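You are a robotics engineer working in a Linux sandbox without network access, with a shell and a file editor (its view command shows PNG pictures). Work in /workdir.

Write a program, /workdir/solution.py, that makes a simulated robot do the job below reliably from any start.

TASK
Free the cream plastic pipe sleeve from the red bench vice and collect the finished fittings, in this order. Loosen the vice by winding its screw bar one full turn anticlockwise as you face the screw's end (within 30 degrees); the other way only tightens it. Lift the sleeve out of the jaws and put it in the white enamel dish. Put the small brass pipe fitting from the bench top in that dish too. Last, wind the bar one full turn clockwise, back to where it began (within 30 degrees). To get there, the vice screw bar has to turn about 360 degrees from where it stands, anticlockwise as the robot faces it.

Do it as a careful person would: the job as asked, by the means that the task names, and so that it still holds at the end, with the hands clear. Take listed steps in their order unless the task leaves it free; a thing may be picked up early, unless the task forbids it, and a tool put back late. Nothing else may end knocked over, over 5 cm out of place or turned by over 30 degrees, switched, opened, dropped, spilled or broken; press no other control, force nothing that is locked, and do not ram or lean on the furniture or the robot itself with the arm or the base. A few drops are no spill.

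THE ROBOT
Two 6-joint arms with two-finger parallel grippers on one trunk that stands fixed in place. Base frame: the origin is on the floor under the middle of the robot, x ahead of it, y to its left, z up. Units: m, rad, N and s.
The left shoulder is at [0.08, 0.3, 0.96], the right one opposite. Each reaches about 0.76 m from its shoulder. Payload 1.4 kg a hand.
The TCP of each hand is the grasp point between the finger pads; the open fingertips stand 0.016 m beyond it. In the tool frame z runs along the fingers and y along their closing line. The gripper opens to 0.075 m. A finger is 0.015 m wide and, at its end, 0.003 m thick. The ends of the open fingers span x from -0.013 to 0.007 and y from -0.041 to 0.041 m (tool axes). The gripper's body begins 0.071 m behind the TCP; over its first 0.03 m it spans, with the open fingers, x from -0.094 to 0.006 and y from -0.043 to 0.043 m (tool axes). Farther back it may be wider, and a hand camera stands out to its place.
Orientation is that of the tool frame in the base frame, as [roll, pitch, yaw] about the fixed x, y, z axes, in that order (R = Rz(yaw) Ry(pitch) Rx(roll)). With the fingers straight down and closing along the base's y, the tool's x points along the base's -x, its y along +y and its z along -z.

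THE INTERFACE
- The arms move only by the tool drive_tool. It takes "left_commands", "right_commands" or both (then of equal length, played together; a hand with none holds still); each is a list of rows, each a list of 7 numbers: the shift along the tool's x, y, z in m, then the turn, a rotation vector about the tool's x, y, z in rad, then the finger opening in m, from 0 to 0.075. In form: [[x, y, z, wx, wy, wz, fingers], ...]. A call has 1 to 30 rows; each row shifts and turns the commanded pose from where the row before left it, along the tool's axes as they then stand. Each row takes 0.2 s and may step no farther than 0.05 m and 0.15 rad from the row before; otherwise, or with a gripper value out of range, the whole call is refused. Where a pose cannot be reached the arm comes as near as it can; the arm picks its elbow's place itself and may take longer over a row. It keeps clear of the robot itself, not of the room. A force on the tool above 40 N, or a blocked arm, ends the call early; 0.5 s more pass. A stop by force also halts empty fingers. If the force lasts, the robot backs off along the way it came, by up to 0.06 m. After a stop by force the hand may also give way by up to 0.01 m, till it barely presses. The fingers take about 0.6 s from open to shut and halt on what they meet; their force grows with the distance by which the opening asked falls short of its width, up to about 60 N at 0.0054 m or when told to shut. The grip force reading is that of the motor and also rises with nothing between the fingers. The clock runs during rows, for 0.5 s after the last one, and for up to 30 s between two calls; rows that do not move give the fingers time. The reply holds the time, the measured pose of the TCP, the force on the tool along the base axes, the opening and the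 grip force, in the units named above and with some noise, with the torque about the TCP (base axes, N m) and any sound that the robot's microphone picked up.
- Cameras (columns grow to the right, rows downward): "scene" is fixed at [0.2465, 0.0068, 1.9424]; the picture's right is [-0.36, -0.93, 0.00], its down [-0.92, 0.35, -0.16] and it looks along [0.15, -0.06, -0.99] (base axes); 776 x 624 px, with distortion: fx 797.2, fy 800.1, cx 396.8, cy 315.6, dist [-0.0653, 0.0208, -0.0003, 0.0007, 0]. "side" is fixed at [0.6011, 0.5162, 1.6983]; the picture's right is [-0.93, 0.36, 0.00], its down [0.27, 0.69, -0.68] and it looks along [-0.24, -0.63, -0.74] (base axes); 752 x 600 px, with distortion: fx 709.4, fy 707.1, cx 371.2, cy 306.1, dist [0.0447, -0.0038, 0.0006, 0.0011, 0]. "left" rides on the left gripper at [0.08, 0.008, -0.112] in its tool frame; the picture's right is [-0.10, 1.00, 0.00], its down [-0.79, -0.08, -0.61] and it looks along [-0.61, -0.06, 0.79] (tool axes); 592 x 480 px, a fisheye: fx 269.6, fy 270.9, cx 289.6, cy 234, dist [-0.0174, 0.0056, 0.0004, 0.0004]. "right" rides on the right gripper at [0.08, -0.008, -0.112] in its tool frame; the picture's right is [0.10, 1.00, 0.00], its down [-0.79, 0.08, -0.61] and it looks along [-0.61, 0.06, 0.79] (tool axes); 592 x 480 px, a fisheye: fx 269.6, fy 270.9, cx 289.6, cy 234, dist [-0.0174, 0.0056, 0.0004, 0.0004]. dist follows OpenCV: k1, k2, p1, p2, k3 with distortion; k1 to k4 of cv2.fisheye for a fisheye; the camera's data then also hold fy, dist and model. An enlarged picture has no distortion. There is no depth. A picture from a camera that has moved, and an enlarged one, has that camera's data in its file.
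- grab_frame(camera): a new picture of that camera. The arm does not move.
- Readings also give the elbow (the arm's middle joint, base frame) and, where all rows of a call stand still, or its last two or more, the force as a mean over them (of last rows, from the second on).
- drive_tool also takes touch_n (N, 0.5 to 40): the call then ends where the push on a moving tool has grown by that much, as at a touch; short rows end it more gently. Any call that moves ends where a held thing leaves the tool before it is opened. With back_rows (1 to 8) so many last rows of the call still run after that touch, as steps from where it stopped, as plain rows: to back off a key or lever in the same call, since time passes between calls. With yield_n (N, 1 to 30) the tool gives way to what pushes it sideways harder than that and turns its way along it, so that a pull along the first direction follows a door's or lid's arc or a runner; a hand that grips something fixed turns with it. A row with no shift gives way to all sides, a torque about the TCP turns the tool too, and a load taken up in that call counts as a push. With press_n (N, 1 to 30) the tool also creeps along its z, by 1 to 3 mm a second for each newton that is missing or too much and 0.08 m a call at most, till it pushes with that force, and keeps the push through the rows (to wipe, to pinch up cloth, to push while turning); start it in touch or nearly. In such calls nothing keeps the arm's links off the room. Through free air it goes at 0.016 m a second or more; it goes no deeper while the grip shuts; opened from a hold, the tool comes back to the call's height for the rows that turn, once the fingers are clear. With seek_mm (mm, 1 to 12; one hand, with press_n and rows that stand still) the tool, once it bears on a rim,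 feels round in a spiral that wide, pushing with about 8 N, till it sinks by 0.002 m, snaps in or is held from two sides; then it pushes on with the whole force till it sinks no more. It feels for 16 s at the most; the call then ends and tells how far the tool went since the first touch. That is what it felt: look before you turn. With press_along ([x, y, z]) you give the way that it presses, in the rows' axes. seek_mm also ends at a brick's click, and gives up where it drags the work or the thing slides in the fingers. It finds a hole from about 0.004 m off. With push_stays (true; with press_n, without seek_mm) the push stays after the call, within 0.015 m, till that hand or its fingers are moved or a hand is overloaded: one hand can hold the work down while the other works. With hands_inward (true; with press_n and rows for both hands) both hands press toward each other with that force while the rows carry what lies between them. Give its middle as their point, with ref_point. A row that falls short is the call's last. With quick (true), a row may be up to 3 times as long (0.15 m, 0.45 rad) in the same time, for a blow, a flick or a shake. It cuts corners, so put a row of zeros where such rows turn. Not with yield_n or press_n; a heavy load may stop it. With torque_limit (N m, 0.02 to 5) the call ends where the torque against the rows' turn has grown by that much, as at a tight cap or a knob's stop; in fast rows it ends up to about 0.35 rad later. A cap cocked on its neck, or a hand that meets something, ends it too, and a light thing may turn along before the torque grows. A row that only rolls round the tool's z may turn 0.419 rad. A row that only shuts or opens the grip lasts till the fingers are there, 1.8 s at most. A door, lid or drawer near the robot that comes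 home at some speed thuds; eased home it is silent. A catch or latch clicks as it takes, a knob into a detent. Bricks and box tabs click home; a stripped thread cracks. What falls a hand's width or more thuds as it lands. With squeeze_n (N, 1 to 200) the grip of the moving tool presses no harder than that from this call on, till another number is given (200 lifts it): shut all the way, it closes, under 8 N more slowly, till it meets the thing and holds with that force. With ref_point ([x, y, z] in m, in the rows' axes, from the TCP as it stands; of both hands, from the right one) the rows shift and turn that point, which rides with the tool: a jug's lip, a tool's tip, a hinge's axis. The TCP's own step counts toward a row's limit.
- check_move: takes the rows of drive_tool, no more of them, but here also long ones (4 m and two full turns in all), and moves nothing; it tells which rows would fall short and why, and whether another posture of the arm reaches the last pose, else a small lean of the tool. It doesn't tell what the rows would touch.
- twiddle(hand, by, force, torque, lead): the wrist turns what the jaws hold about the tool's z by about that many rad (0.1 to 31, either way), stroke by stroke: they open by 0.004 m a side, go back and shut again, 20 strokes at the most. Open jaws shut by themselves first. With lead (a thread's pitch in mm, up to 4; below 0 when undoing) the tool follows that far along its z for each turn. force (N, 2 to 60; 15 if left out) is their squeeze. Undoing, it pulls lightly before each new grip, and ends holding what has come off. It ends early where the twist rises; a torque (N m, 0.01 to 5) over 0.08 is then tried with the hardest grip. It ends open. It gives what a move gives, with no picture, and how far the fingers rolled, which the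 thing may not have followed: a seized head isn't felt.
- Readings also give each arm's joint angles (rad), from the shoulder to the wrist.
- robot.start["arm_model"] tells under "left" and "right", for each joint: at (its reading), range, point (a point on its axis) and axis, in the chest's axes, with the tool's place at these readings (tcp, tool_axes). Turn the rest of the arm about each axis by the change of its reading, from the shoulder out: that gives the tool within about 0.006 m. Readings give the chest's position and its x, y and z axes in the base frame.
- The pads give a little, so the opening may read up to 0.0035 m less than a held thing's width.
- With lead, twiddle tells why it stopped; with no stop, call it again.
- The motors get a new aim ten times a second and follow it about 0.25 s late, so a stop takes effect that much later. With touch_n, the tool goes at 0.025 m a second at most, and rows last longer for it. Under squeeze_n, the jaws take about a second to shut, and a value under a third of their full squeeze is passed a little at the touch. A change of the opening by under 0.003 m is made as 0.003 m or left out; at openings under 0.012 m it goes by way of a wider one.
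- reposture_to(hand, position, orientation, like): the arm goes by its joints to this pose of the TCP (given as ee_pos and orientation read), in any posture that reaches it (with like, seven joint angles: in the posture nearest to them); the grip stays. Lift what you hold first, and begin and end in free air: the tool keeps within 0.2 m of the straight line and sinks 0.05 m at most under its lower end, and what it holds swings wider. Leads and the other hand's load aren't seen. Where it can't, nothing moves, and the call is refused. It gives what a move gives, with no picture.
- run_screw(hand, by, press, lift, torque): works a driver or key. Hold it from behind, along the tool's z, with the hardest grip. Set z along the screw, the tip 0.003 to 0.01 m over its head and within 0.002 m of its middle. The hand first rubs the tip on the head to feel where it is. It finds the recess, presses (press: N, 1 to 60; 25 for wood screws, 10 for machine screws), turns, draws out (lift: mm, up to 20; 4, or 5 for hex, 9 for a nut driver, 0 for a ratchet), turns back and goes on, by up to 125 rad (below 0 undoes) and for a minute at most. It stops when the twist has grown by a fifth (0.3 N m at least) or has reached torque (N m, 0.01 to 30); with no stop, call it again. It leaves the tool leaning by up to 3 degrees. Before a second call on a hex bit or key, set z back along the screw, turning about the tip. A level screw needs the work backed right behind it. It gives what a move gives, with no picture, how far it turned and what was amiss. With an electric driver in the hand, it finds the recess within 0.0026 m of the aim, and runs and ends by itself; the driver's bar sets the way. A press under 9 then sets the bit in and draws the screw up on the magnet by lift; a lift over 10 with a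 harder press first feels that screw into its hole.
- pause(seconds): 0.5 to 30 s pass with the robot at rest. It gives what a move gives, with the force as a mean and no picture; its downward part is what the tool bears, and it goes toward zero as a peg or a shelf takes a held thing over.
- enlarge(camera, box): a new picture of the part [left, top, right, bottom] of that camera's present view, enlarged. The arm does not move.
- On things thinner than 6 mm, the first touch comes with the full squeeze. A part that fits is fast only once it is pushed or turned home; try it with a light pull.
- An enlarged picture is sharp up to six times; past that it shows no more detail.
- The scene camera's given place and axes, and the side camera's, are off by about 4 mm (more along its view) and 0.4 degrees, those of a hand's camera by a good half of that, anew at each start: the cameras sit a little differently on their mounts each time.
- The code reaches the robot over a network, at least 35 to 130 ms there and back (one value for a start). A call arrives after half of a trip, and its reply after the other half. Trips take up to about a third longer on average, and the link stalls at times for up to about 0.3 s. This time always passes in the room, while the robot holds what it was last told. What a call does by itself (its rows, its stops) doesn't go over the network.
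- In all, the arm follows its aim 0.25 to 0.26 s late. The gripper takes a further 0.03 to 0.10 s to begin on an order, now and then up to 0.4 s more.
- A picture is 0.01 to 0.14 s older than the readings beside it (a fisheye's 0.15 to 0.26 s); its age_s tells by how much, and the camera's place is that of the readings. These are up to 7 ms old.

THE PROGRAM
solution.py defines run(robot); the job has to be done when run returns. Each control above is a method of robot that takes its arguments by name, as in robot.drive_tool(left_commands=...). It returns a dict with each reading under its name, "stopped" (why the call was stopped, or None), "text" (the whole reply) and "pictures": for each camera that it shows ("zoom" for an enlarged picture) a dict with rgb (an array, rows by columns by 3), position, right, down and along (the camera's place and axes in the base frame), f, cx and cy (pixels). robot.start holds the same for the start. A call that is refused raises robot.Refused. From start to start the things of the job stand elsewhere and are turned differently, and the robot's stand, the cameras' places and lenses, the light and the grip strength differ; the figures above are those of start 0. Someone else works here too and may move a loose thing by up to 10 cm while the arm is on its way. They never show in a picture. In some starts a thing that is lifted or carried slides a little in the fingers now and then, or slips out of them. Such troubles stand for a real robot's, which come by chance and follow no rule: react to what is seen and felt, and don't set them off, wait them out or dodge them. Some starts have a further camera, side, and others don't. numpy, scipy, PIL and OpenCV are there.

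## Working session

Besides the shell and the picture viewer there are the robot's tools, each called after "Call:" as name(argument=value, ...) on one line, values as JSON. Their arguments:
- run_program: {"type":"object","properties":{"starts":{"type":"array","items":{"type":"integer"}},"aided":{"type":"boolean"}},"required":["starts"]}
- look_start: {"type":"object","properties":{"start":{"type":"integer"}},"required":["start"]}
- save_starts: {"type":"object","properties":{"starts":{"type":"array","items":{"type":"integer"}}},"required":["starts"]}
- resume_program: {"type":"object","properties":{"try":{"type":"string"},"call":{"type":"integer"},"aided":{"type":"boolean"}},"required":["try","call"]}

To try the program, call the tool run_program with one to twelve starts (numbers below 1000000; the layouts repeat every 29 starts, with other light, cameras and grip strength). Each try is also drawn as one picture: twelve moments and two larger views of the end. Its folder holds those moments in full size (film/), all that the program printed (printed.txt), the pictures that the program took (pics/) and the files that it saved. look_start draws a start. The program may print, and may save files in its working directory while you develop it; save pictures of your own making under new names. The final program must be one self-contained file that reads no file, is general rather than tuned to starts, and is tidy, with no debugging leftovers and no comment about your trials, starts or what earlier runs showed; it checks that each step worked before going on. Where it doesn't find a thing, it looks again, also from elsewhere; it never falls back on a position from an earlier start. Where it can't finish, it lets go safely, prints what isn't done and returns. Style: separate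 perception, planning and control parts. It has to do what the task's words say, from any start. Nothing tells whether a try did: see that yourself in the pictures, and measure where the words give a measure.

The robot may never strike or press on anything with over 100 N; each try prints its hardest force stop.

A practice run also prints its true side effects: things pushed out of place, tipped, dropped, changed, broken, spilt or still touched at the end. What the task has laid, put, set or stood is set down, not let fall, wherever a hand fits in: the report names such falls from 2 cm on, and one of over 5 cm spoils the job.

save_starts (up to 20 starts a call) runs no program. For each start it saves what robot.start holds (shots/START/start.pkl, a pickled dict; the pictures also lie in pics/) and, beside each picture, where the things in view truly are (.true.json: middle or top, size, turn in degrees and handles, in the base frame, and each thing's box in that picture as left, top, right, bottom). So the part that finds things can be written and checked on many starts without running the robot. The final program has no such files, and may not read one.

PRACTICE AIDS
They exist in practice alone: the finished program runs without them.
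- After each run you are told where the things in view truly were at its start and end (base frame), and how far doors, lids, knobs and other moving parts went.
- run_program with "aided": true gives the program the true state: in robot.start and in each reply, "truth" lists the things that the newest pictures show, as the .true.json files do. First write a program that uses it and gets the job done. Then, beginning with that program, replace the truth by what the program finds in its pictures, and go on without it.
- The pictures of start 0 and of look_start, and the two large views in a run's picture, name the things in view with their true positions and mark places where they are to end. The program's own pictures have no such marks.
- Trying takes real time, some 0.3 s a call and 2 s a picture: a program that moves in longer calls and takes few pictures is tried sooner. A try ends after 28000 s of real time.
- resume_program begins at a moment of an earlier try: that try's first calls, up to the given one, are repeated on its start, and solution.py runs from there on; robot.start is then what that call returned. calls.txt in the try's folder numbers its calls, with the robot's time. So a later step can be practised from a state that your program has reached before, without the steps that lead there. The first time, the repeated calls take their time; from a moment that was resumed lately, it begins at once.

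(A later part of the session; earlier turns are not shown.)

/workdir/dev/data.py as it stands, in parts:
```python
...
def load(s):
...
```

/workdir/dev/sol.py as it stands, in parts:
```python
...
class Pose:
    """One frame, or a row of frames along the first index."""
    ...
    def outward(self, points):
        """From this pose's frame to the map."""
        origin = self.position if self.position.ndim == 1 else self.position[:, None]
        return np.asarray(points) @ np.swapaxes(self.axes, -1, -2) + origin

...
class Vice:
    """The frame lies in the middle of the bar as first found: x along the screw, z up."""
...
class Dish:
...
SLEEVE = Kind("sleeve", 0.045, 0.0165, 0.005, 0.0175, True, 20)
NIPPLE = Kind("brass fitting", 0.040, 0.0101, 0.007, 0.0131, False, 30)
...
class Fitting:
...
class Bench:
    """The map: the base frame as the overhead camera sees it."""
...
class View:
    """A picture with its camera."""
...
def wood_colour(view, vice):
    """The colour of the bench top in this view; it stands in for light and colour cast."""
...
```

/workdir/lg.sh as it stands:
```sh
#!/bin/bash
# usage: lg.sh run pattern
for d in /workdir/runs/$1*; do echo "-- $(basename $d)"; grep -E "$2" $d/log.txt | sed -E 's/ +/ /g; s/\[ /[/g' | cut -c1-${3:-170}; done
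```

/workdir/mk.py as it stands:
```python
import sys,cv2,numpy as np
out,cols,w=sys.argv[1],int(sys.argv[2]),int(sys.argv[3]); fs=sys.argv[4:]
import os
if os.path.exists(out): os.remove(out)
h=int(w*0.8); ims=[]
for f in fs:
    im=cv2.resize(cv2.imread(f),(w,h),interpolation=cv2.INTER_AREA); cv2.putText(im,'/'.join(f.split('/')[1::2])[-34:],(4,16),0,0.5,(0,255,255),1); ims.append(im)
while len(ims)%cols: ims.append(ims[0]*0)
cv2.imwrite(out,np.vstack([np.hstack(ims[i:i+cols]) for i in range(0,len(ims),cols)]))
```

```bash
cd /workdir; ./lg.sh 010_start1 . 150 | tail -5; grep -A400 "collect brass" runs/010_start3/log.txt | grep -E "PLACE|SETBACK|== p|grasp|plan_" | sed -E 's/ +/ /g' | cut -c1-150 | head -64; grep -A400 "collect brass" runs/010_start36/log.txt | grep -E "PLACE left|SETBACK|== p|grasp L|SURVEY" | sed -E 's/ +/ /g;s/SURVEY.*brass//' | cut -c1-170
```

```text
 0.0 #2 VICE True [366.8 -162.3 938.5] [-9.2 -1.3 -3.5]
 0.0 #6 SETBACK the bench top is not in view
 7.8 #7 send r 16 at [-93.7 -147.7 161.1] err [-1.3 0.1 0.6] [-0.1 0.5 -0.2] f [0.3 0.3 2.2] w 0.0749
 11.7 #8 send l 14 at [-153.3 449. 161.9] err [-0.6 -0.2 1.4] [-0. 0.3 -0. ] f [0.6 -2.2 3.1] w 0.0749
 11.7 #8 END cpu 4
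121.2 #68 grasp R False 45.6 tilt 85 incl 3 [-0.2 6.3 -9. ]
121.2 #68 plan_into_dish R 13.2 tilt 51 incl -38 [309.3 90.9 -5.4] [-0.6 -0.6 0.6]
121.2 #68 grasp R True 5.2 tilt 74 incl 0 [-1. -0. 4.]
121.2 #68 plan_into_dish R 7.8 tilt 49 incl 6 [293.6 85.3 -14.1] [0.5 0.9 0.1]
121.2 #68 grasp L False 1.6 tilt 19 incl 0 [-0.7 0. 7.8]
121.2 #68 plan_into_dish L 57.4 tilt 68 incl 47 [277.5 95.8 -7. ] [ 0.1 0.9 -0.4]
121.2 #68 plan_relay L 1.9 tilt 36 incl -10 [150.6 178.5 -28.2] [-0.9 0.2 -0.3]
121.2 #68 grasp L True 3.3 tilt 22 incl 0 [-1. -0. 7.9]
121.2 #68 plan_into_dish L 69.9 tilt 72 incl -58 [287.2 90.8 -9.6] [ 0.1 0.5 -0.9]
121.2 #68 plan_relay L 1.5 tilt 42 incl -3 [152.7 141.1 -30.2] [ 0.5 0.9 -0.1]
121.2 #68 == pick right
139.6 #71 PLACE right brass fitting 0.74 [-6.7 17. 5.4 1.1 -0.1 0.6] shift [ -0.3 -11.6 -21.3] twist [ 1.7 4.9 -1.9]
141.9 #73 NOPLACE right brass fitting 0.47 [-2.9 0. 0.9 0.1 0.1 -0.3] shift [ -0.3 -11.6 -21.3] twist [ 1.7 4.9 -1.9]
141.9 #73 SETBACK it is not where it was
149.6 #78 grasp R False 58.0 tilt 85 incl 7 [-0.1 4.5 -2.8]
149.6 #78 plan_into_dish R 16.6 tilt 53 incl 3 [293. 86.9 -15.2] [-0.8 0.4 0.4]
149.6 #78 grasp R True 15.2 tilt 69 incl 0 [-1. -0. 1.]
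149.6 #78 plan_into_dish R 16.6 tilt 52 incl 16 [326.4 57.5 -14.6] [0.5 0.8 0.3]
149.6 #78 grasp L False 1.6 tilt 18 incl 0 [-0.8 0. 7.7]
149.6 #78 plan_into_dish L 62.5 tilt 74 incl -59 [284.1 94.6 -7.2] [-0.9 -0.4 -0.3]
149.6 #78 plan_relay L 1.9 tilt 39 incl -13 [152.1 157.4 -27.4] [-0.9 0.2 -0.3]
149.6 #78 grasp L True 3.3 tilt 24 incl 0 [-1. -0. 7.9]
149.6 #78 plan_into_dish L 68.9 tilt 67 incl 41 [277.5 96.3 -7.5] [0.7 0.3 0.7]
149.6 #78 plan_relay L 1.6 tilt 43 incl -3 [153.5 142.2 -30.3] [ 0.5 0.9 -0.1]
149.6 #78 == pick left
165.1 #81 PLACE left brass fitting 0.89/0.00/0.92 [ 9.3 -8.5 -5.8 -2.7 -0.4 -2.2] shift [-9.3 8.5 5.8] twist [-2.5 2. -1.5]
167.7 #83 PLACE left brass fitting 0.82/0.00/0.89 [-2.3 1.3 1.7 0.2 -0.1 0.4] shift [-6.9 7.2 4.1] twist [-2.2 1.9 -1.2]
178.9 #89 == put left
178.9 #89 plan_into_dish L 57.0 tilt 69 incl -47 [277.5 96.3 -5.1] [-0.9 -0.3 -0.4]
178.9 #89 plan_relay L 1.9 tilt 38 incl -12 [151.5 159.8 -27.7] [-1. 0.1 -0.3]
202.4 #99 grasp R False 12.8 tilt 25 incl 0 [-0.8 0. 5.4]
202.4 #99 plan_into_dish R 15.4 tilt 52 incl 7 [298.8 83. -16.7] [ 0.7 -0.5 0.5]
202.4 #99 grasp R True 48.9 tilt 61 incl 5 [-1. 0. 9.]
202.4 #99 plan_into_dish R 15.1 tilt 54 incl 9 [330.8 56.7 -21.2] [0.5 0.9 0.2]
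202.4 #99 grasp L False 2.3 tilt 44 incl 0 [-1.3 0. 9.2]
202.4 #99 plan_into_dish L 61.5 tilt 67 incl -67 [277.5 96.3 -14.8] [ 1. 0.1 -0.3]
202.4 #99 plan_relay L 1.5 tilt 43 incl -7 [154.1 130.4 -30. ] [ 0.9 -0.3 -0. ]
202.4 #99 grasp L True 5.5 tilt 50 incl 0 [-1. 0. 9.]
202.4 #99 plan_into_dish L 65.5 tilt 74 incl -54 [278.8 96.3 -1.8] [ 0.1 0.6 -0.8]
202.4 #99 plan_relay L 1.5 tilt 41 incl -5 [153.5 136.8 -30.1] [ 0.5 0.8 -0.1]
202.4 #99 == pick left
218.1 #102 PLACE left brass fitting 0.83/0.76/0.78 [-2.1 1.3 3.6 -0.1 2.7 0.6] shift [-4.8 5.9 0.5] twist [-2. -0.8 -0.4]
220.2 #104 PLACE left brass fitting 0.82/0.70/0.66 [ 0.6 3.1 -0.1 0.2 0.2 0.5] shift [-5.5 2.8 0.6] twist [-1.4 -1. -0.2]
227.3 #107 == put left
227.3 #107 plan_into_dish L 62.8 tilt 69 incl -69 [277.5 96.3 -9.1] [ 1. 0.1 -0.2]
227.3 #107 plan_relay L 1.5 tilt 45 incl -6 [152.5 126. -30. ] [ 0.9 -0.4 -0. ]
248.4 #117 grasp R False 13.4 tilt 51 incl 0 [-1.3 -0. 5.8]
248.4 #117 plan_into_dish R 15.5 tilt 49 incl 25 [320.2 55.6 -16.8] [-0.9 0.5 0.1]
248.4 #117 grasp R True 62.7 tilt 21 incl -7 [-1. -0. 9.]
248.4 #117 plan_into_dish R 15.1 tilt 54 incl 9 [329. 56.7 -21.2] [0.5 0.9 0.2]
248.4 #117 grasp L False 2.7 tilt 54 incl 0 [-1. 0. 8.7]
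248.4 #117 plan_into_dish L 62.6 tilt 66 incl -66 [277.5 96.3 -14.2] [-0.9 0.1 0.3]
248.4 #117 plan_relay L 1.6 tilt 46 incl -5 [151.8 127.9 -29.9] [-0.8 0.6 0.2]
248.4 #117 grasp L True 19.7 tilt 50 incl 1 [-1. 0. 9.]
248.4 #117 plan_into_dish L 65.5 tilt 72 incl -50 [277.6 89.7 -1.8] [ 0.2 0.6 -0.8]
248.4 #117 plan_relay L 1.5 tilt 44 incl -4 [152.4 137.9 -30.3] [ 0.5 0.9 -0.1]
248.4 #117 == pick left
265.6 #120 PLACE left brass fitting 0.84/0.54/0.70 [-1.7 -3. 1. -0. -0.8 0.1] shift [-3.8 5.9 -0.4] twist [-1.2 -0.3 -0.4]
267.8 #122 PLACE left brass fitting 0.83/0.23/0.86 [ 1.7 -0.2 -1.4 -0.3 0.1 -0.5] shift [-5.5 6. 1. ] twist [-1.8 -0.2 -0.5]
274.8 #125 == put left
274.8 #125 plan_into_dish L 63.7 tilt 68 incl -68 [277.6 96.3 -7.6] [-1. 0.1 0.3]
274.8 #125 plan_relay L 1.6 tilt 45 incl -6 [151.8 125.9 -29.9] [-0.8 0.6 0.2]
296.7 #136 grasp R False 13.7 tilt 58 incl 0 [-1.2 0. 4.7]
296.7 #136 plan_into_dish R 15.4 tilt 48 incl 16 [320. 52. -18.1] [-0.9 0.5 0.2]
141.0 #80  fitting [322.5 285.3 -32.9] [-0.3 0.9 -0. ] [325.5 286.5 -32. ] 0 bulbs 5 clutter 2032
141.0 #80 grasp L False 44.6 tilt 51 incl 6 [-8.9 -7.8 17.5]
141.0 #80 grasp L True 94.0 tilt 53 incl -12 [-1. 0. 9.]
141.0 #80 == pick left
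152.2 #83 NOPLACE left brass fitting 0.44/0.74/0.00/0.00 [0. 0. 0. 0. 0. 0.] shift [0. 0. 0.] twist [0. 0. 0.]
152.2 #83 SETBACK it is not where it was
158.6 #88  fitting [309.1 367.5 -32.9] [-0.1 1. -0. ] [312.2 369. -32. ] 28 bulbs 5 clutter 2039
158.6 #88 grasp L False 30.7 tilt 50 incl 1 [-5.5 -4.7 14.3]
158.6 #88 grasp L True 4.5 tilt 50 incl 0 [-1. 0. 9.]
158.6 #88 == pick left
170.6 #91 PLACE left brass fitting 0.00/0.87 [ 1.4 -5.9 8.9 -1.9 -0.9 1.2] shift [-1.4 5.9 -8.9] twist [-0.3 0.7 2.3]
172.8 #93 PLACE left brass fitting 0.00/0.90 [ 1. 0.8 0.9 -0.7 0. -0.2] shift [-2.3 5.2 -9.8] twist [-0.9 0.5 2.7]
180.0 #96 == put left
185.7 #98 PLACE left Dish 0.87/0.96 [-9. -1.4 3.1 -1.7 -2.8 -1.9] shift [ 6.7 6.6 -12.9] twist [-2.2 3.8 1.3]
207.8 #111  fitting [177.7 172.8 -32.9] [ 0.7 0.8 -0. ] [178.7 173.3 -29. ] 15 bulbs 5 clutter 2041
```

```bash
cd /workdir; R=runs/010_start3; python3 mk.py v/a.png 3 600 $R/fit{071,073,081,122}.jpg runs/010_start36/fit{083,091}.jpg; ./lg.sh 010_start3/ "PLACE right|VICE" 130 | head -16;  ./lg.sh 010_start[28] "BAR" 130 | awk '{printf "%s/%s/%s ", $7,$11,$9} END {print ""}'
cat > dev/vw.py <<'E'
from sol import *; import pickle,glob,os
np.set_printoptions(precision=1,suppress=True,linewidth=170)
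def loadview(f):
    d=pickle.load(open(f,'rb')); P=d['pose']
    v=View(dict(rgb=cv2.imdecode(d['png'],1),position=P[0],right=P[1][:,0],down=P[1][:,1],along=P[1][:,2],f=d['focal'][0],fy=d['focal'][1],cx=d['centre'][0],cy=d['centre'][1],dist=d['dist'],model='fisheye' if d['fisheye'] else ''))
    v.hidden=cv2.imdecode(d['hidden'],0); V=Vice(Pose(*d['vice'][:2]),*d['vice'][2:]); K={k.name:k for k in (SLEEVE,NIPPLE)}
    B=Bench(V,None if d['dish'] is None else Dish(d['dish']),{K[n]:Fitting(K[n],*x) for n,x in d['fit'].items()})
    d['true']=lambda n: V.frame.outward((np.array(d['T'][n]['centre'])-d['b'])@d['V'])
    return v,B,d
E
cd dev; python3 -c "
from vw import *
for r in (1,2,8,25):
  for f in sorted(glob.glob('../runs/010_start%d/view*.pkl'%r))[:5]:
    v,B,d=loadview(f)
    try: print(r,d['zoom'],wood_colour(v,B.vice),end=' ')
    except Setback: print('none',v.hidden.mean())
  print()
"
```

```text
-- calls.txt
-- film
-- film.png
-- fit002.jpg
-- fit004.jpg
-- fit009.jpg
-- fit011.jpg
-- fit015.jpg
-- fit017.jpg
-- fit026.jpg
-- fit030.jpg
-- fit038.jpg
-- fit041.jpg
-- fit045.jpg
-- fit047.jpg
-- fit055.jpg
// -0.5/0.0/0.90 -0.5/0.0/0.88 179.6/178.8/0.85 178.1/178.8/0.89 359.5/356.6/0.82 356.5/356.6/0.85 175.7/178.2/0.82 181.2/178.2/0.85 0.6/3.1/0.90 // -1.0/0.0/0.94 -0.5/0.0/0.93 179.0/179.0/0.93 178.5/179.0/0.93 359.4/359.3/0.93 360.9/359.3/0.92 180.5/180.6/0.92 185.0/180.6/0.88 3.9/4.4/0.90 // -2.0/0.0/0.87 -1.0/0.0/0.87 175.2/175.7/0.89 174.7/175.7/0.87 353.2/351.0/0.85 353.2/351.0/0.89 174.1/176.7/0.84 179.1/176.7/0.84 2.9/3.9/0.90 
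1 False [149.1 121.6  86.1] 1 True [145.4 118.3  85.1] 1 True [159.9 133.5  97. ] none 0.6459858657823888

2 False [144.7 111.1  77.9] 2 True [155.2 121.5  87.2] 2 True [147.4 112.7  79.9] 2 False [144.8 111.   78. ] 2 True [155.  119.4  82.5] 
8 False [152.  124.7  94.8] 8 True [141.6 113.2  84.3] 8 True [148.4 121.8  94.3] 8 False [157.5 130.   99.5] 8 True [153.9 124.7  94.7] 
25 False [176.5 142.9 103.3] 25 True [170.3 138.4 101.5] 25 True [135.3 102.6  75.1] 25 False [181.  146.7 106.3] 25 True [180.2 145.7 105.1] grep: /workdir/runs/010_start3/calls.txt/log.txt: Not a directory
grep: /workdir/runs/010_start3/film/log.txt: No such file or directory
grep: /workdir/runs/010_start3/film.png/log.txt: Not a directory
grep: /workdir/runs/010_start3/fit002.jpg/log.txt: Not a directory
grep: /workdir/runs/010_start3/fit004.jpg/log.txt: Not a directory
grep: /workdir/runs/010_start3/fit009.jpg/log.txt: Not a directory
grep: /workdir/runs/010_start3/fit011.jpg/log.txt: Not a directory
grep: /workdir/runs/010_start3/fit015.jpg/log.txt: Not a directory
grep: /workdir/runs/010_start3/fit017.jpg/log.txt: Not a directory
grep: /workdir/runs/010_start3/fit026.jpg/log.txt: Not a directory
grep: /workdir/runs/010_start3/fit030.jpg/log.txt: Not a directory
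grep: /workdir/runs/010_start3/fit038.jpg/log.txt: Not a directory
grep: /workdir/runs/010_start3/fit041.jpg/log.txt: Not a directory
grep: /workdir/runs/010_start3/fit045.jpg/log.txt: Not a directory
grep: /workdir/runs/010_start3/fit047.jpg/log.txt: Not a directory
grep: /workdir/runs/010_start3/fit055.jpg/log.txt: Not a directory
```

View /workdir/v/a.png

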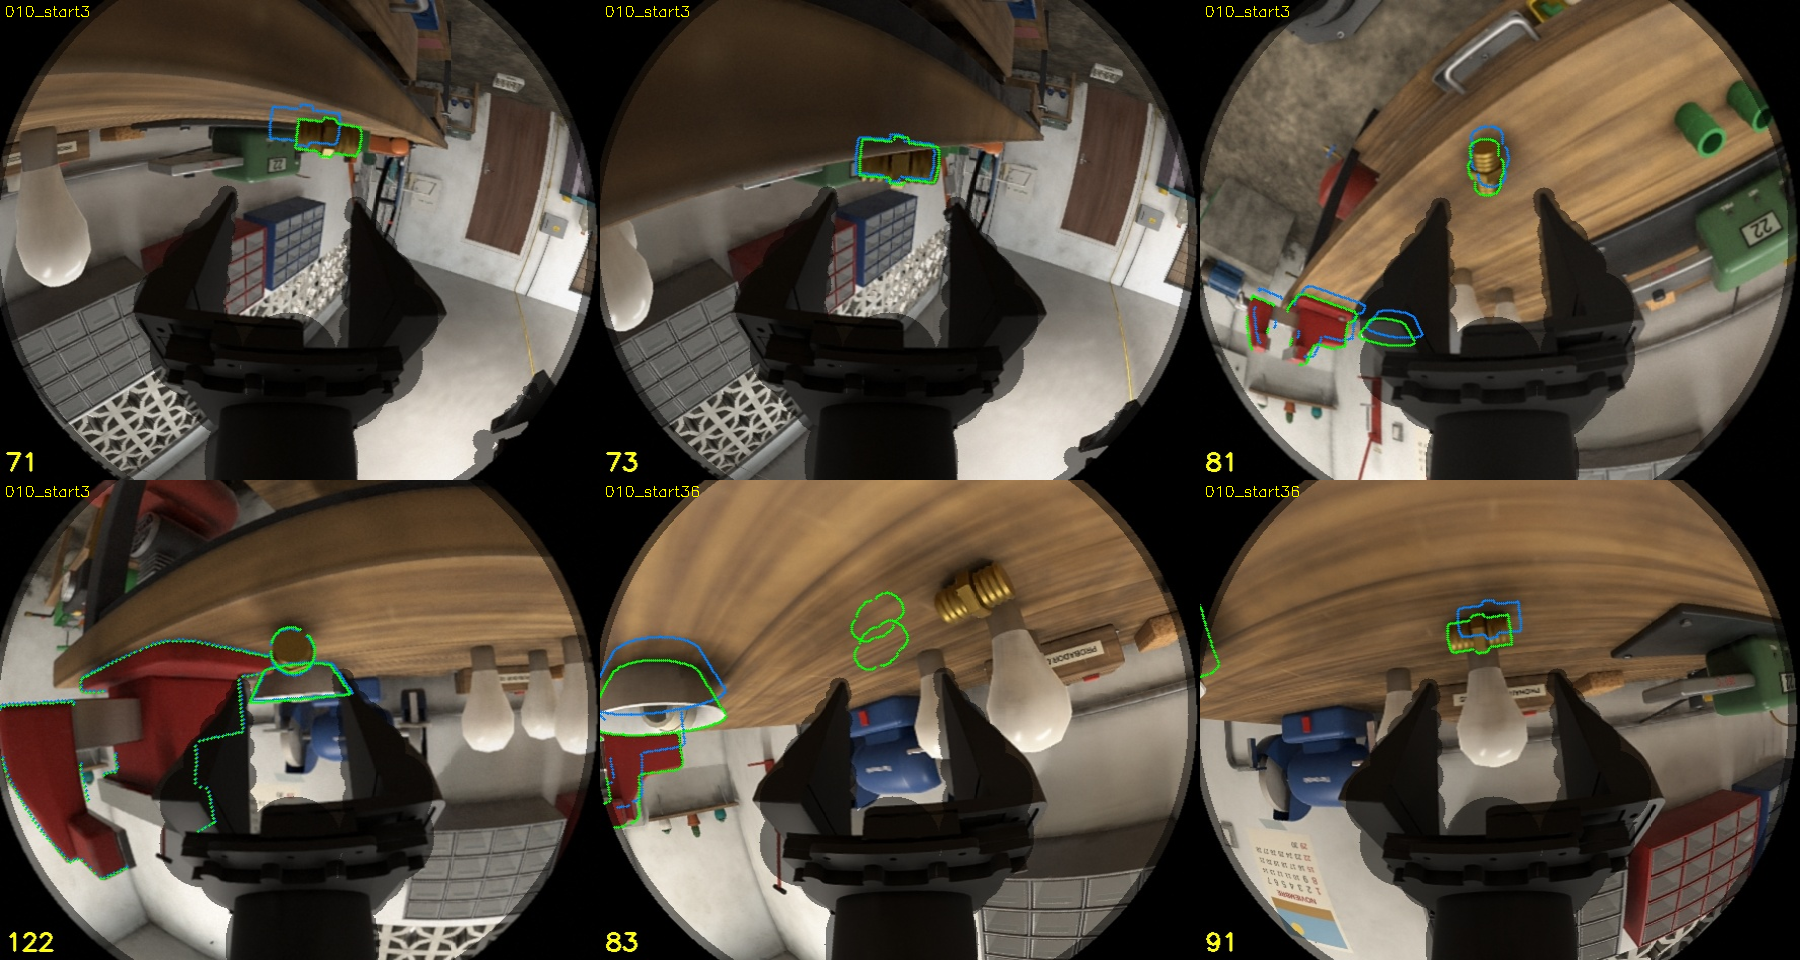

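```bash
cd /workdir && ls && wc -l src/* && cat build.sh && cat src/a_shapes.py
```

```text
build.sh
dev
lg.sh
mk.py
mont.py
pics
runs
shots
solution.py
src
start0
tab.py
v
  358 src/a_shapes.py
  519 src/b_see.py
  308 src/d_plan.py
   87 src/e_control.py
  229 src/f_job.py
   80 src/z_debug.py
 1581 total
#!/bin/bash
cd /workdir; cat src/a_shapes.py src/b_see.py src/d_plan.py src/e_control.py src/f_job.py > dev/sol.py
if [ "$1" = final ]; then cp dev/sol.py solution.py; else cat dev/sol.py src/z_debug.py > solution.py; fi
python3 -m pyflakes dev/sol.py 2>/dev/null; python3 -c "import ast;ast.parse(open('solution.py').read())"; wc -l dev/sol.py
"""Loosen a bench vice, collect a pipe sleeve and a brass fitting in a dish, and close the vice.

Shapes      what the things and the hands look like.
Perception  lays those shapes on pictures. The overhead camera gives a map of the bench; a
            hand's camera then tells where that hand really is on the map.
Planning    chooses winding strokes, grasps, set-downs and routes on the map.
Control     moves a hand by its readings.
Job         takes the steps in order and checks each of them.

Units are m, rad and N.
"""
from dataclasses import dataclass, field, replace
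from functools import cached_property

import cv2
import numpy as np
from scipy import ndimage
from scipy.spatial import ConvexHull, cKDTree
from scipy.spatial.transform import Rotation

X, Y, Z = np.eye(3)
DEG = np.pi / 180


class Setback(Exception):
    """A step has not worked."""


# ======================================================================================
# Shapes
# ======================================================================================

def length(v):
    return np.sqrt(np.sum(np.square(v), axis=-1))


def unit(v):
    return v / np.maximum(length(v), 1e-12)[..., None]


def ramp(value, zero, one):
    return np.clip((value - zero) / (one - zero), 0, 1)


def rotation(vector):
    return Rotation.from_rotvec(vector).as_matrix()


def rotation_vector(matrix):
    return Rotation.from_matrix(matrix).as_rotvec()


def turn(axis, angle):
    return rotation(np.multiply.outer(angle, axis))


def ring(centre, axis, radius, count=20):
    """Points of a circle about a unit axis."""
    first = unit(np.cross(axis, X if abs(axis[2]) > 0.9 else Z))
    return centre + radius * turn(axis, np.arange(count) * 2 * np.pi / count) @ first


def rod(centre, axis, span, radius, count=20):
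    """Corner points of a cylinder."""
    return np.vstack([ring(centre + side * span / 2 * axis, axis, radius, count)
                      for side in (-1, 1)])


def prism(profile, half_width):
    """Corner points of an (x, z) profile drawn out along y."""
    return np.array([[x, y, z] for x, z in profile for y in (-half_width, half_width)])


def block(xs, zs, half_width):
    return prism([(x, z) for x in xs for z in zs], half_width)


def flattened(v, normal):
    """The direction of v within the plane that has this unit normal."""
    return unit(v - np.sum(v * normal, axis=-1, keepdims=True) * normal)


def balls_of(centres, radii):
    radii = np.broadcast_to(radii, centres.shape[:-1])
    return np.concatenate([centres, radii[..., None]], axis=-1)


@dataclass
class Pose:
    """One frame, or a row of frames along the first index."""
    position: np.ndarray
    axes: np.ndarray

    def __getitem__(self, index):
        return Pose(self.position[index], self.axes[index])

    def moved(self, shift):
        return Pose(self.position + shift, self.axes)

    def outward(self, points):
        """From this pose's frame to the map."""
        origin = self.position if self.position.ndim == 1 else self.position[:, None]
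        return np.asarray(points) @ np.swapaxes(self.axes, -1, -2) + origin

    def inward(self, points):
        """From the map to this pose's frame."""
        return (points - self.position) @ self.axes

    def motion_to(self, other):
        """The shift and the rotation vector, in the map's axes, that lead to another pose."""
        return np.append(other.position - self.position, rotation_vector(other.axes @ self.axes.T))

    def after(self, motion):
        return Pose(self.position + motion[..., :3], rotation(motion[..., 3:]) @ self.axes)


@dataclass
class Vice:
    """The frame lies in the middle of the bar as first found: x along the screw, z up."""
    frame: Pose
    first_angle: float = 0.0    # of the bar as first found, anticlockwise from level
    wound: float = 0.0          # anticlockwise turn of the screw since then

    PITCH = 0.006
    BAR_SPAN, BAR_RADIUS = 0.164, 0.005
    FOOT = -0.046               # level of the bench top
    BENCH_X, BENCH_Y = (0.095, 0.62), (-0.15, 0.90)    # working part of the bench top
    SLIDING_CASTINGS = (
        prism([(0.016, -0.016), (0.016, 0.022), (0.026, 0.050), (0.0385, 0.0775),
               (0.0636, 0.0775), (0.0636, -0.016)], 0.0367),
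        block((0.0464, 0.065), (0.0512, 0.0775), 0.0702))
    FIXED_CASTINGS = (
        block((0.117, 0.1343), (0.0512, 0.0775), 0.0702),
        prism([(0.119, -0.035), (0.119, 0.0775), (0.1455, 0.0775), (0.157, 0.033),
               (0.157, -0.035)], 0.038),
        block((0.119, 0.2223), (-0.035, 0.021), 0.0398),
        np.array([[0.1648 + sx * (0.0458 + 0.019 * np.cos(a)),
                   sy * (0.0657 + 0.019 * np.sin(a)), z]
                  for sx in (-1, 1) for sy in (-1, 1) for z in (-0.046, -0.035)
                  for a in np.linspace(0, np.pi / 2, 4)]))
    SLIDING_STEEL = (block((0.065, 0.071), (0.054, 0.0775), 0.0702),
                     rod(0.002 * X, X, 0.028, 0.0135, 12))
    FIXED_STEEL = (block((0.111, 0.117), (0.054, 0.0775), 0.0702),
                   block((0.058, 0.119), (-0.012, 0.020), 0.022))

    @property
    def bench_level(self):
        return self.frame.position[2] + self.FOOT

    @property
    def slide(self):
        """Frame of the sliding jaw and the screw."""
        return self.frame.moved(-self.PITCH * self.wound / (2 * np.pi) * self.frame.axes[:, 0])

    @property
    def bar_angle(self):
        return self.first_angle + self.wound

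    def spoke(self, angle):
        """Direction from the hub, anticlockwise from the right as one faces the screw."""
        return turn(self.frame.axes[:, 0], -angle) @ -self.frame.axes[:, 1]

    def castings(self):
        return ([self.slide.outward(part) for part in self.SLIDING_CASTINGS]
                + [self.frame.outward(part) for part in self.FIXED_CASTINGS])

    def steelwork(self):
        return ([self.slide.outward(part) for part in self.SLIDING_STEEL]
                + [self.frame.outward(part) for part in self.FIXED_STEEL]
                + [rod(self.slide.position, self.spoke(self.bar_angle), self.BAR_SPAN,
                       self.BAR_RADIUS + 0.001, 8)])

    def beyond_bench(self, points):
        """Level distance of points outside the bench's near edges; negative over the bench."""
        local = self.frame.inward(points)
        return np.maximum(self.BENCH_X[0] - local[..., 0], self.BENCH_Y[0] - local[..., 1])


@dataclass
class Dish:
    foot: np.ndarray

    RIM_RADIUS, RIM_HEIGHT = 0.0615, 0.036
    FLOOR_RADIUS, FLOOR_HEIGHT = 0.0415, 0.005

    def parts(self):
        return [np.vstack([ring(self.foot + self.RIM_HEIGHT * Z, Z, self.RIM_RADIUS, 36),
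                           ring(self.foot, Z, self.FLOOR_RADIUS, 36)])]

    def off_centre(self, points):
        return length((points - self.foot)[..., :2])

    def gaps(self, points):
        """Distance of points from the floor and the wall."""
        out = self.off_centre(points) - self.FLOOR_RADIUS
        up = points[..., 2] - self.foot[2] - self.FLOOR_HEIGHT
        flare, rise = self.RIM_RADIUS - self.FLOOR_RADIUS, self.RIM_HEIGHT - self.FLOOR_HEIGHT
        share = np.clip((out * flare + up * rise) / (flare ** 2 + rise ** 2), 0, 1)
        wall = np.hypot(out - share * flare, up - share * rise) - 0.002
        return np.where(out < 0, np.minimum(wall, up), wall)

    def holds(self, fitting):
        return (self.off_centre(fitting.centre) < self.RIM_RADIUS - 0.012
                and fitting.centre[2] < self.foot[2] + self.RIM_HEIGHT + 0.02)


@dataclass(frozen=True)
class Kind:
    name: str
    span: float
    body_radius: float
    collar_span: float
    radius: float       # of the collar round its middle
    hollow: bool
    squeeze: float


SLEEVE = Kind("sleeve", 0.045, 0.0165, 0.005, 0.0175, True, 20)
NIPPLE = Kind("brass fitting", 0.040, 0.0101, 0.007, 0.0131, False, 30)


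@dataclass
class Fitting:
    kind: Kind
    centre: np.ndarray
    axis: np.ndarray

    def parts(self):
        kind = self.kind
        return [rod(self.centre, self.axis, kind.span, kind.body_radius),
                rod(self.centre, self.axis, kind.collar_span, kind.radius)]

    def skin(self):
        """Points on the rims of its ends and its collar."""
        kind = self.kind
        return np.vstack([rod(self.centre, self.axis, kind.span, kind.body_radius, 12),
                          ring(self.centre, self.axis, kind.radius, 12)])


@dataclass
class Bench:
    """The map: the base frame as the overhead camera sees it."""
    vice: Vice
    dish: Dish = None
    fittings: dict = field(default_factory=dict)    # by kind
    bulbs: list = field(default_factory=list)       # middles of the globes of standing bulbs
    clutter: list = field(default_factory=list)     # points of the top that something else covers

    BULB_RADIUS, BULB_MIDDLE, CLUTTER_HEIGHT = 0.030, 0.077, 0.05

    def loose_things(self):
        return [thing for thing in (self.dish, *self.fittings.values()) if thing is not None]

    def middle_of(self, thing):
        return np.vstack(thing.castings() if thing is self.vice else thing.parts()).mean(axis=0)

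    def in_dish(self, fitting):
        return self.dish is not None and self.dish.holds(fitting)


def gripper_balls(opening):
    """Balls (x, y, z, radius in the tool frame) that fill a gripper and its camera."""
    finger = [((0.004, -0.001), 0.013, 0.003), ((0.0035, -0.011), 0.003, 0.0035),
              ((0.002, -0.010, -0.021), -0.008, 0.005), ((0.0, -0.016, -0.031), -0.020, 0.0075),
              ((-0.003, -0.022, -0.042), -0.034, 0.010),
              ((-0.006, -0.030, -0.055, -0.080), -0.054, 0.013)]
    balls = [(x, side * (opening / 2 + radius - 0.001), z, radius)
             for xs, z, radius in finger for x in xs for side in (-1, 1)]
    balls += [(x, y, -0.072, 0.014) for x in (-0.007, -0.044, -0.081) for y in (-0.032, 0, 0.032)]
    balls += [(-0.044, 0, z, 0.032) for z in (-0.105, -0.135, -0.166)]
    balls += [(x, 0, -0.117, 0.008) for x in (0.005, 0.03, 0.055)]
    balls += [(0.085, y, -0.117, 0.015) for y in (-0.008, 0.008)]
    return np.array(balls)


class Arm:
    """An arm on the map: a base turn, three pitch joints, a side swing and a roll.

    shift and twist tell how the tool on the map differs from the tool as the motors read it.
    """
    UPRIGHT = np.array([0, 0, 0, 0, np.pi / 2, 0])

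    def __init__(self, start, side):
        model = start["arm_model"][side]
        chest = np.array(start["chest position"])
        used = length(np.array(model["axis"])) > 0.5
        self.axes = unit(np.array(model["axis"])[used])
        self.pivots = np.array(model["point"])[used] + chest
        self.first_joints = np.array(model["at"])[used]
        self.low, self.high = np.array(model["range"])[used].T
        self.first_tool = Pose(model["tcp"] + chest,
                               rotation(rotation_vector(np.transpose(model["tool_axes"]))))
        self.shift, self.twist = np.zeros(3), np.eye(3)

        tool, pivots, axes = self.chain(self.UPRIGHT[None])
        self.senses = np.sign(np.sum(axes[0] * [Z, Y, Y, Y, X, Z], axis=1))
        self.base, self.shoulder, elbow, wrist, swing, roll = pivots[0]
        self.upper_arm, self.forearm = length(elbow - self.shoulder), length(wrist - elbow)
        self.crook = np.arctan2(*(wrist - elbow)[::2])
        self.low[2] = 0.12 - self.crook     # the elbow stays a little bent
        self.wrist_link = swing[2] - wrist[2]
        self.tool_offset = tool.position[0] - [roll[0], roll[1], swing[2]]

    def on_map(self, reading):
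        return Pose(reading.position + self.shift, reading.axes @ self.twist)

    def as_read(self, pose):
        return Pose(pose.position - self.shift, pose.axes @ self.twist.T)

    def chain(self, joints):
        """For rows of joint angles: the tool, and a point and the axis of each joint."""
        turned, origin, pivots, axes = np.tile(np.eye(3), (len(joints), 1, 1)), 0, [], []
        for axis, pivot, change in zip(self.axes, self.pivots, (joints - self.first_joints).T):
            pivots.append(turned @ pivot + origin)
            axes.append(turned @ axis)
            turned = turned @ turn(axis, change)
            origin = pivots[-1] - turned @ pivot
        tool = Pose(turned @ self.first_tool.position + origin, turned @ self.first_tool.axes)
        return self.on_map(tool), np.stack(pivots, axis=1) + self.shift, np.stack(axes, axis=1)

    def solve(self, poses):
        """Joint angles for tool poses, and the room left to the joints' stops or full stretch."""
        tool = self.as_read(poses)
        wrist = tool.position - tool.axes @ self.tool_offset - self.base
        heading = np.arctan2(wrist[..., 1], wrist[..., 0])
        axes = turn(Z, -heading) @ tool.axes
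        pitch = np.pi / 2 - np.arctan2(axes[..., 2, 2], axes[..., 0, 2])
        swing = -np.arcsin(np.clip(axes[..., 1, 2], -1, 1))
        rolled = turn(X, -swing) @ turn(Y, -pitch) @ axes
        ahead, _, above = self.shoulder - self.base
        out = length(wrist[..., :2]) - ahead - self.wrist_link * np.sin(pitch)
        up = wrist[..., 2] - above - self.wrist_link * np.cos(pitch)
        span, upper, fore = np.hypot(out, up), self.upper_arm, self.forearm
        bend = np.arccos(np.clip((span ** 2 - upper ** 2 - fore ** 2) / (2 * upper * fore), -1, 1))
        lean = np.arctan2(out, up) - np.arctan2(fore * np.sin(bend), upper + fore * np.cos(bend))
        elbow = bend - self.crook
        roll = np.arctan2(rolled[..., 1, 0], rolled[..., 0, 0])
        angles = np.stack([heading, lean, elbow, pitch - lean - elbow, swing, roll], axis=-1)
        joints = self.UPRIGHT + self.senses * angles
        return joints, np.minimum(self.room(joints), 20 * (upper + fore - span))

    def room(self, joints):
        return np.minimum(joints - self.low, self.high - joints).min(axis=-1)

    def within_reach(self, poses):
        """A row of poses, each drawn back to the joints' stops if it lies past them."""
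        return self.chain(np.clip(self.solve(poses)[0], self.low + 0.01, self.high - 0.01))[0]

    def balls(self, joints, tool_balls):
        """For rows of joint angles: balls that fill the links and what rides on the tool."""
        tool, pivots, axes = self.chain(joints)
        shoulder, elbow, wrist = (pivots[:, i] for i in (1, 2, 3))
        knuckle = elbow + self.crook * np.cross(axes[:, 2], wrist - elbow)
        motor = tool.position - tool.axes @ self.tool_offset - 0.06 * axes[:, 4]
        links = np.hstack([np.linspace(shoulder, elbow, 7, axis=1),
                           np.linspace(knuckle, wrist, 7, axis=1), motor[:, None]])
        return np.hstack([balls_of(links, 0.042),
                          balls_of(tool.outward(tool_balls[:, :3]), tool_balls[:, 3])])
```

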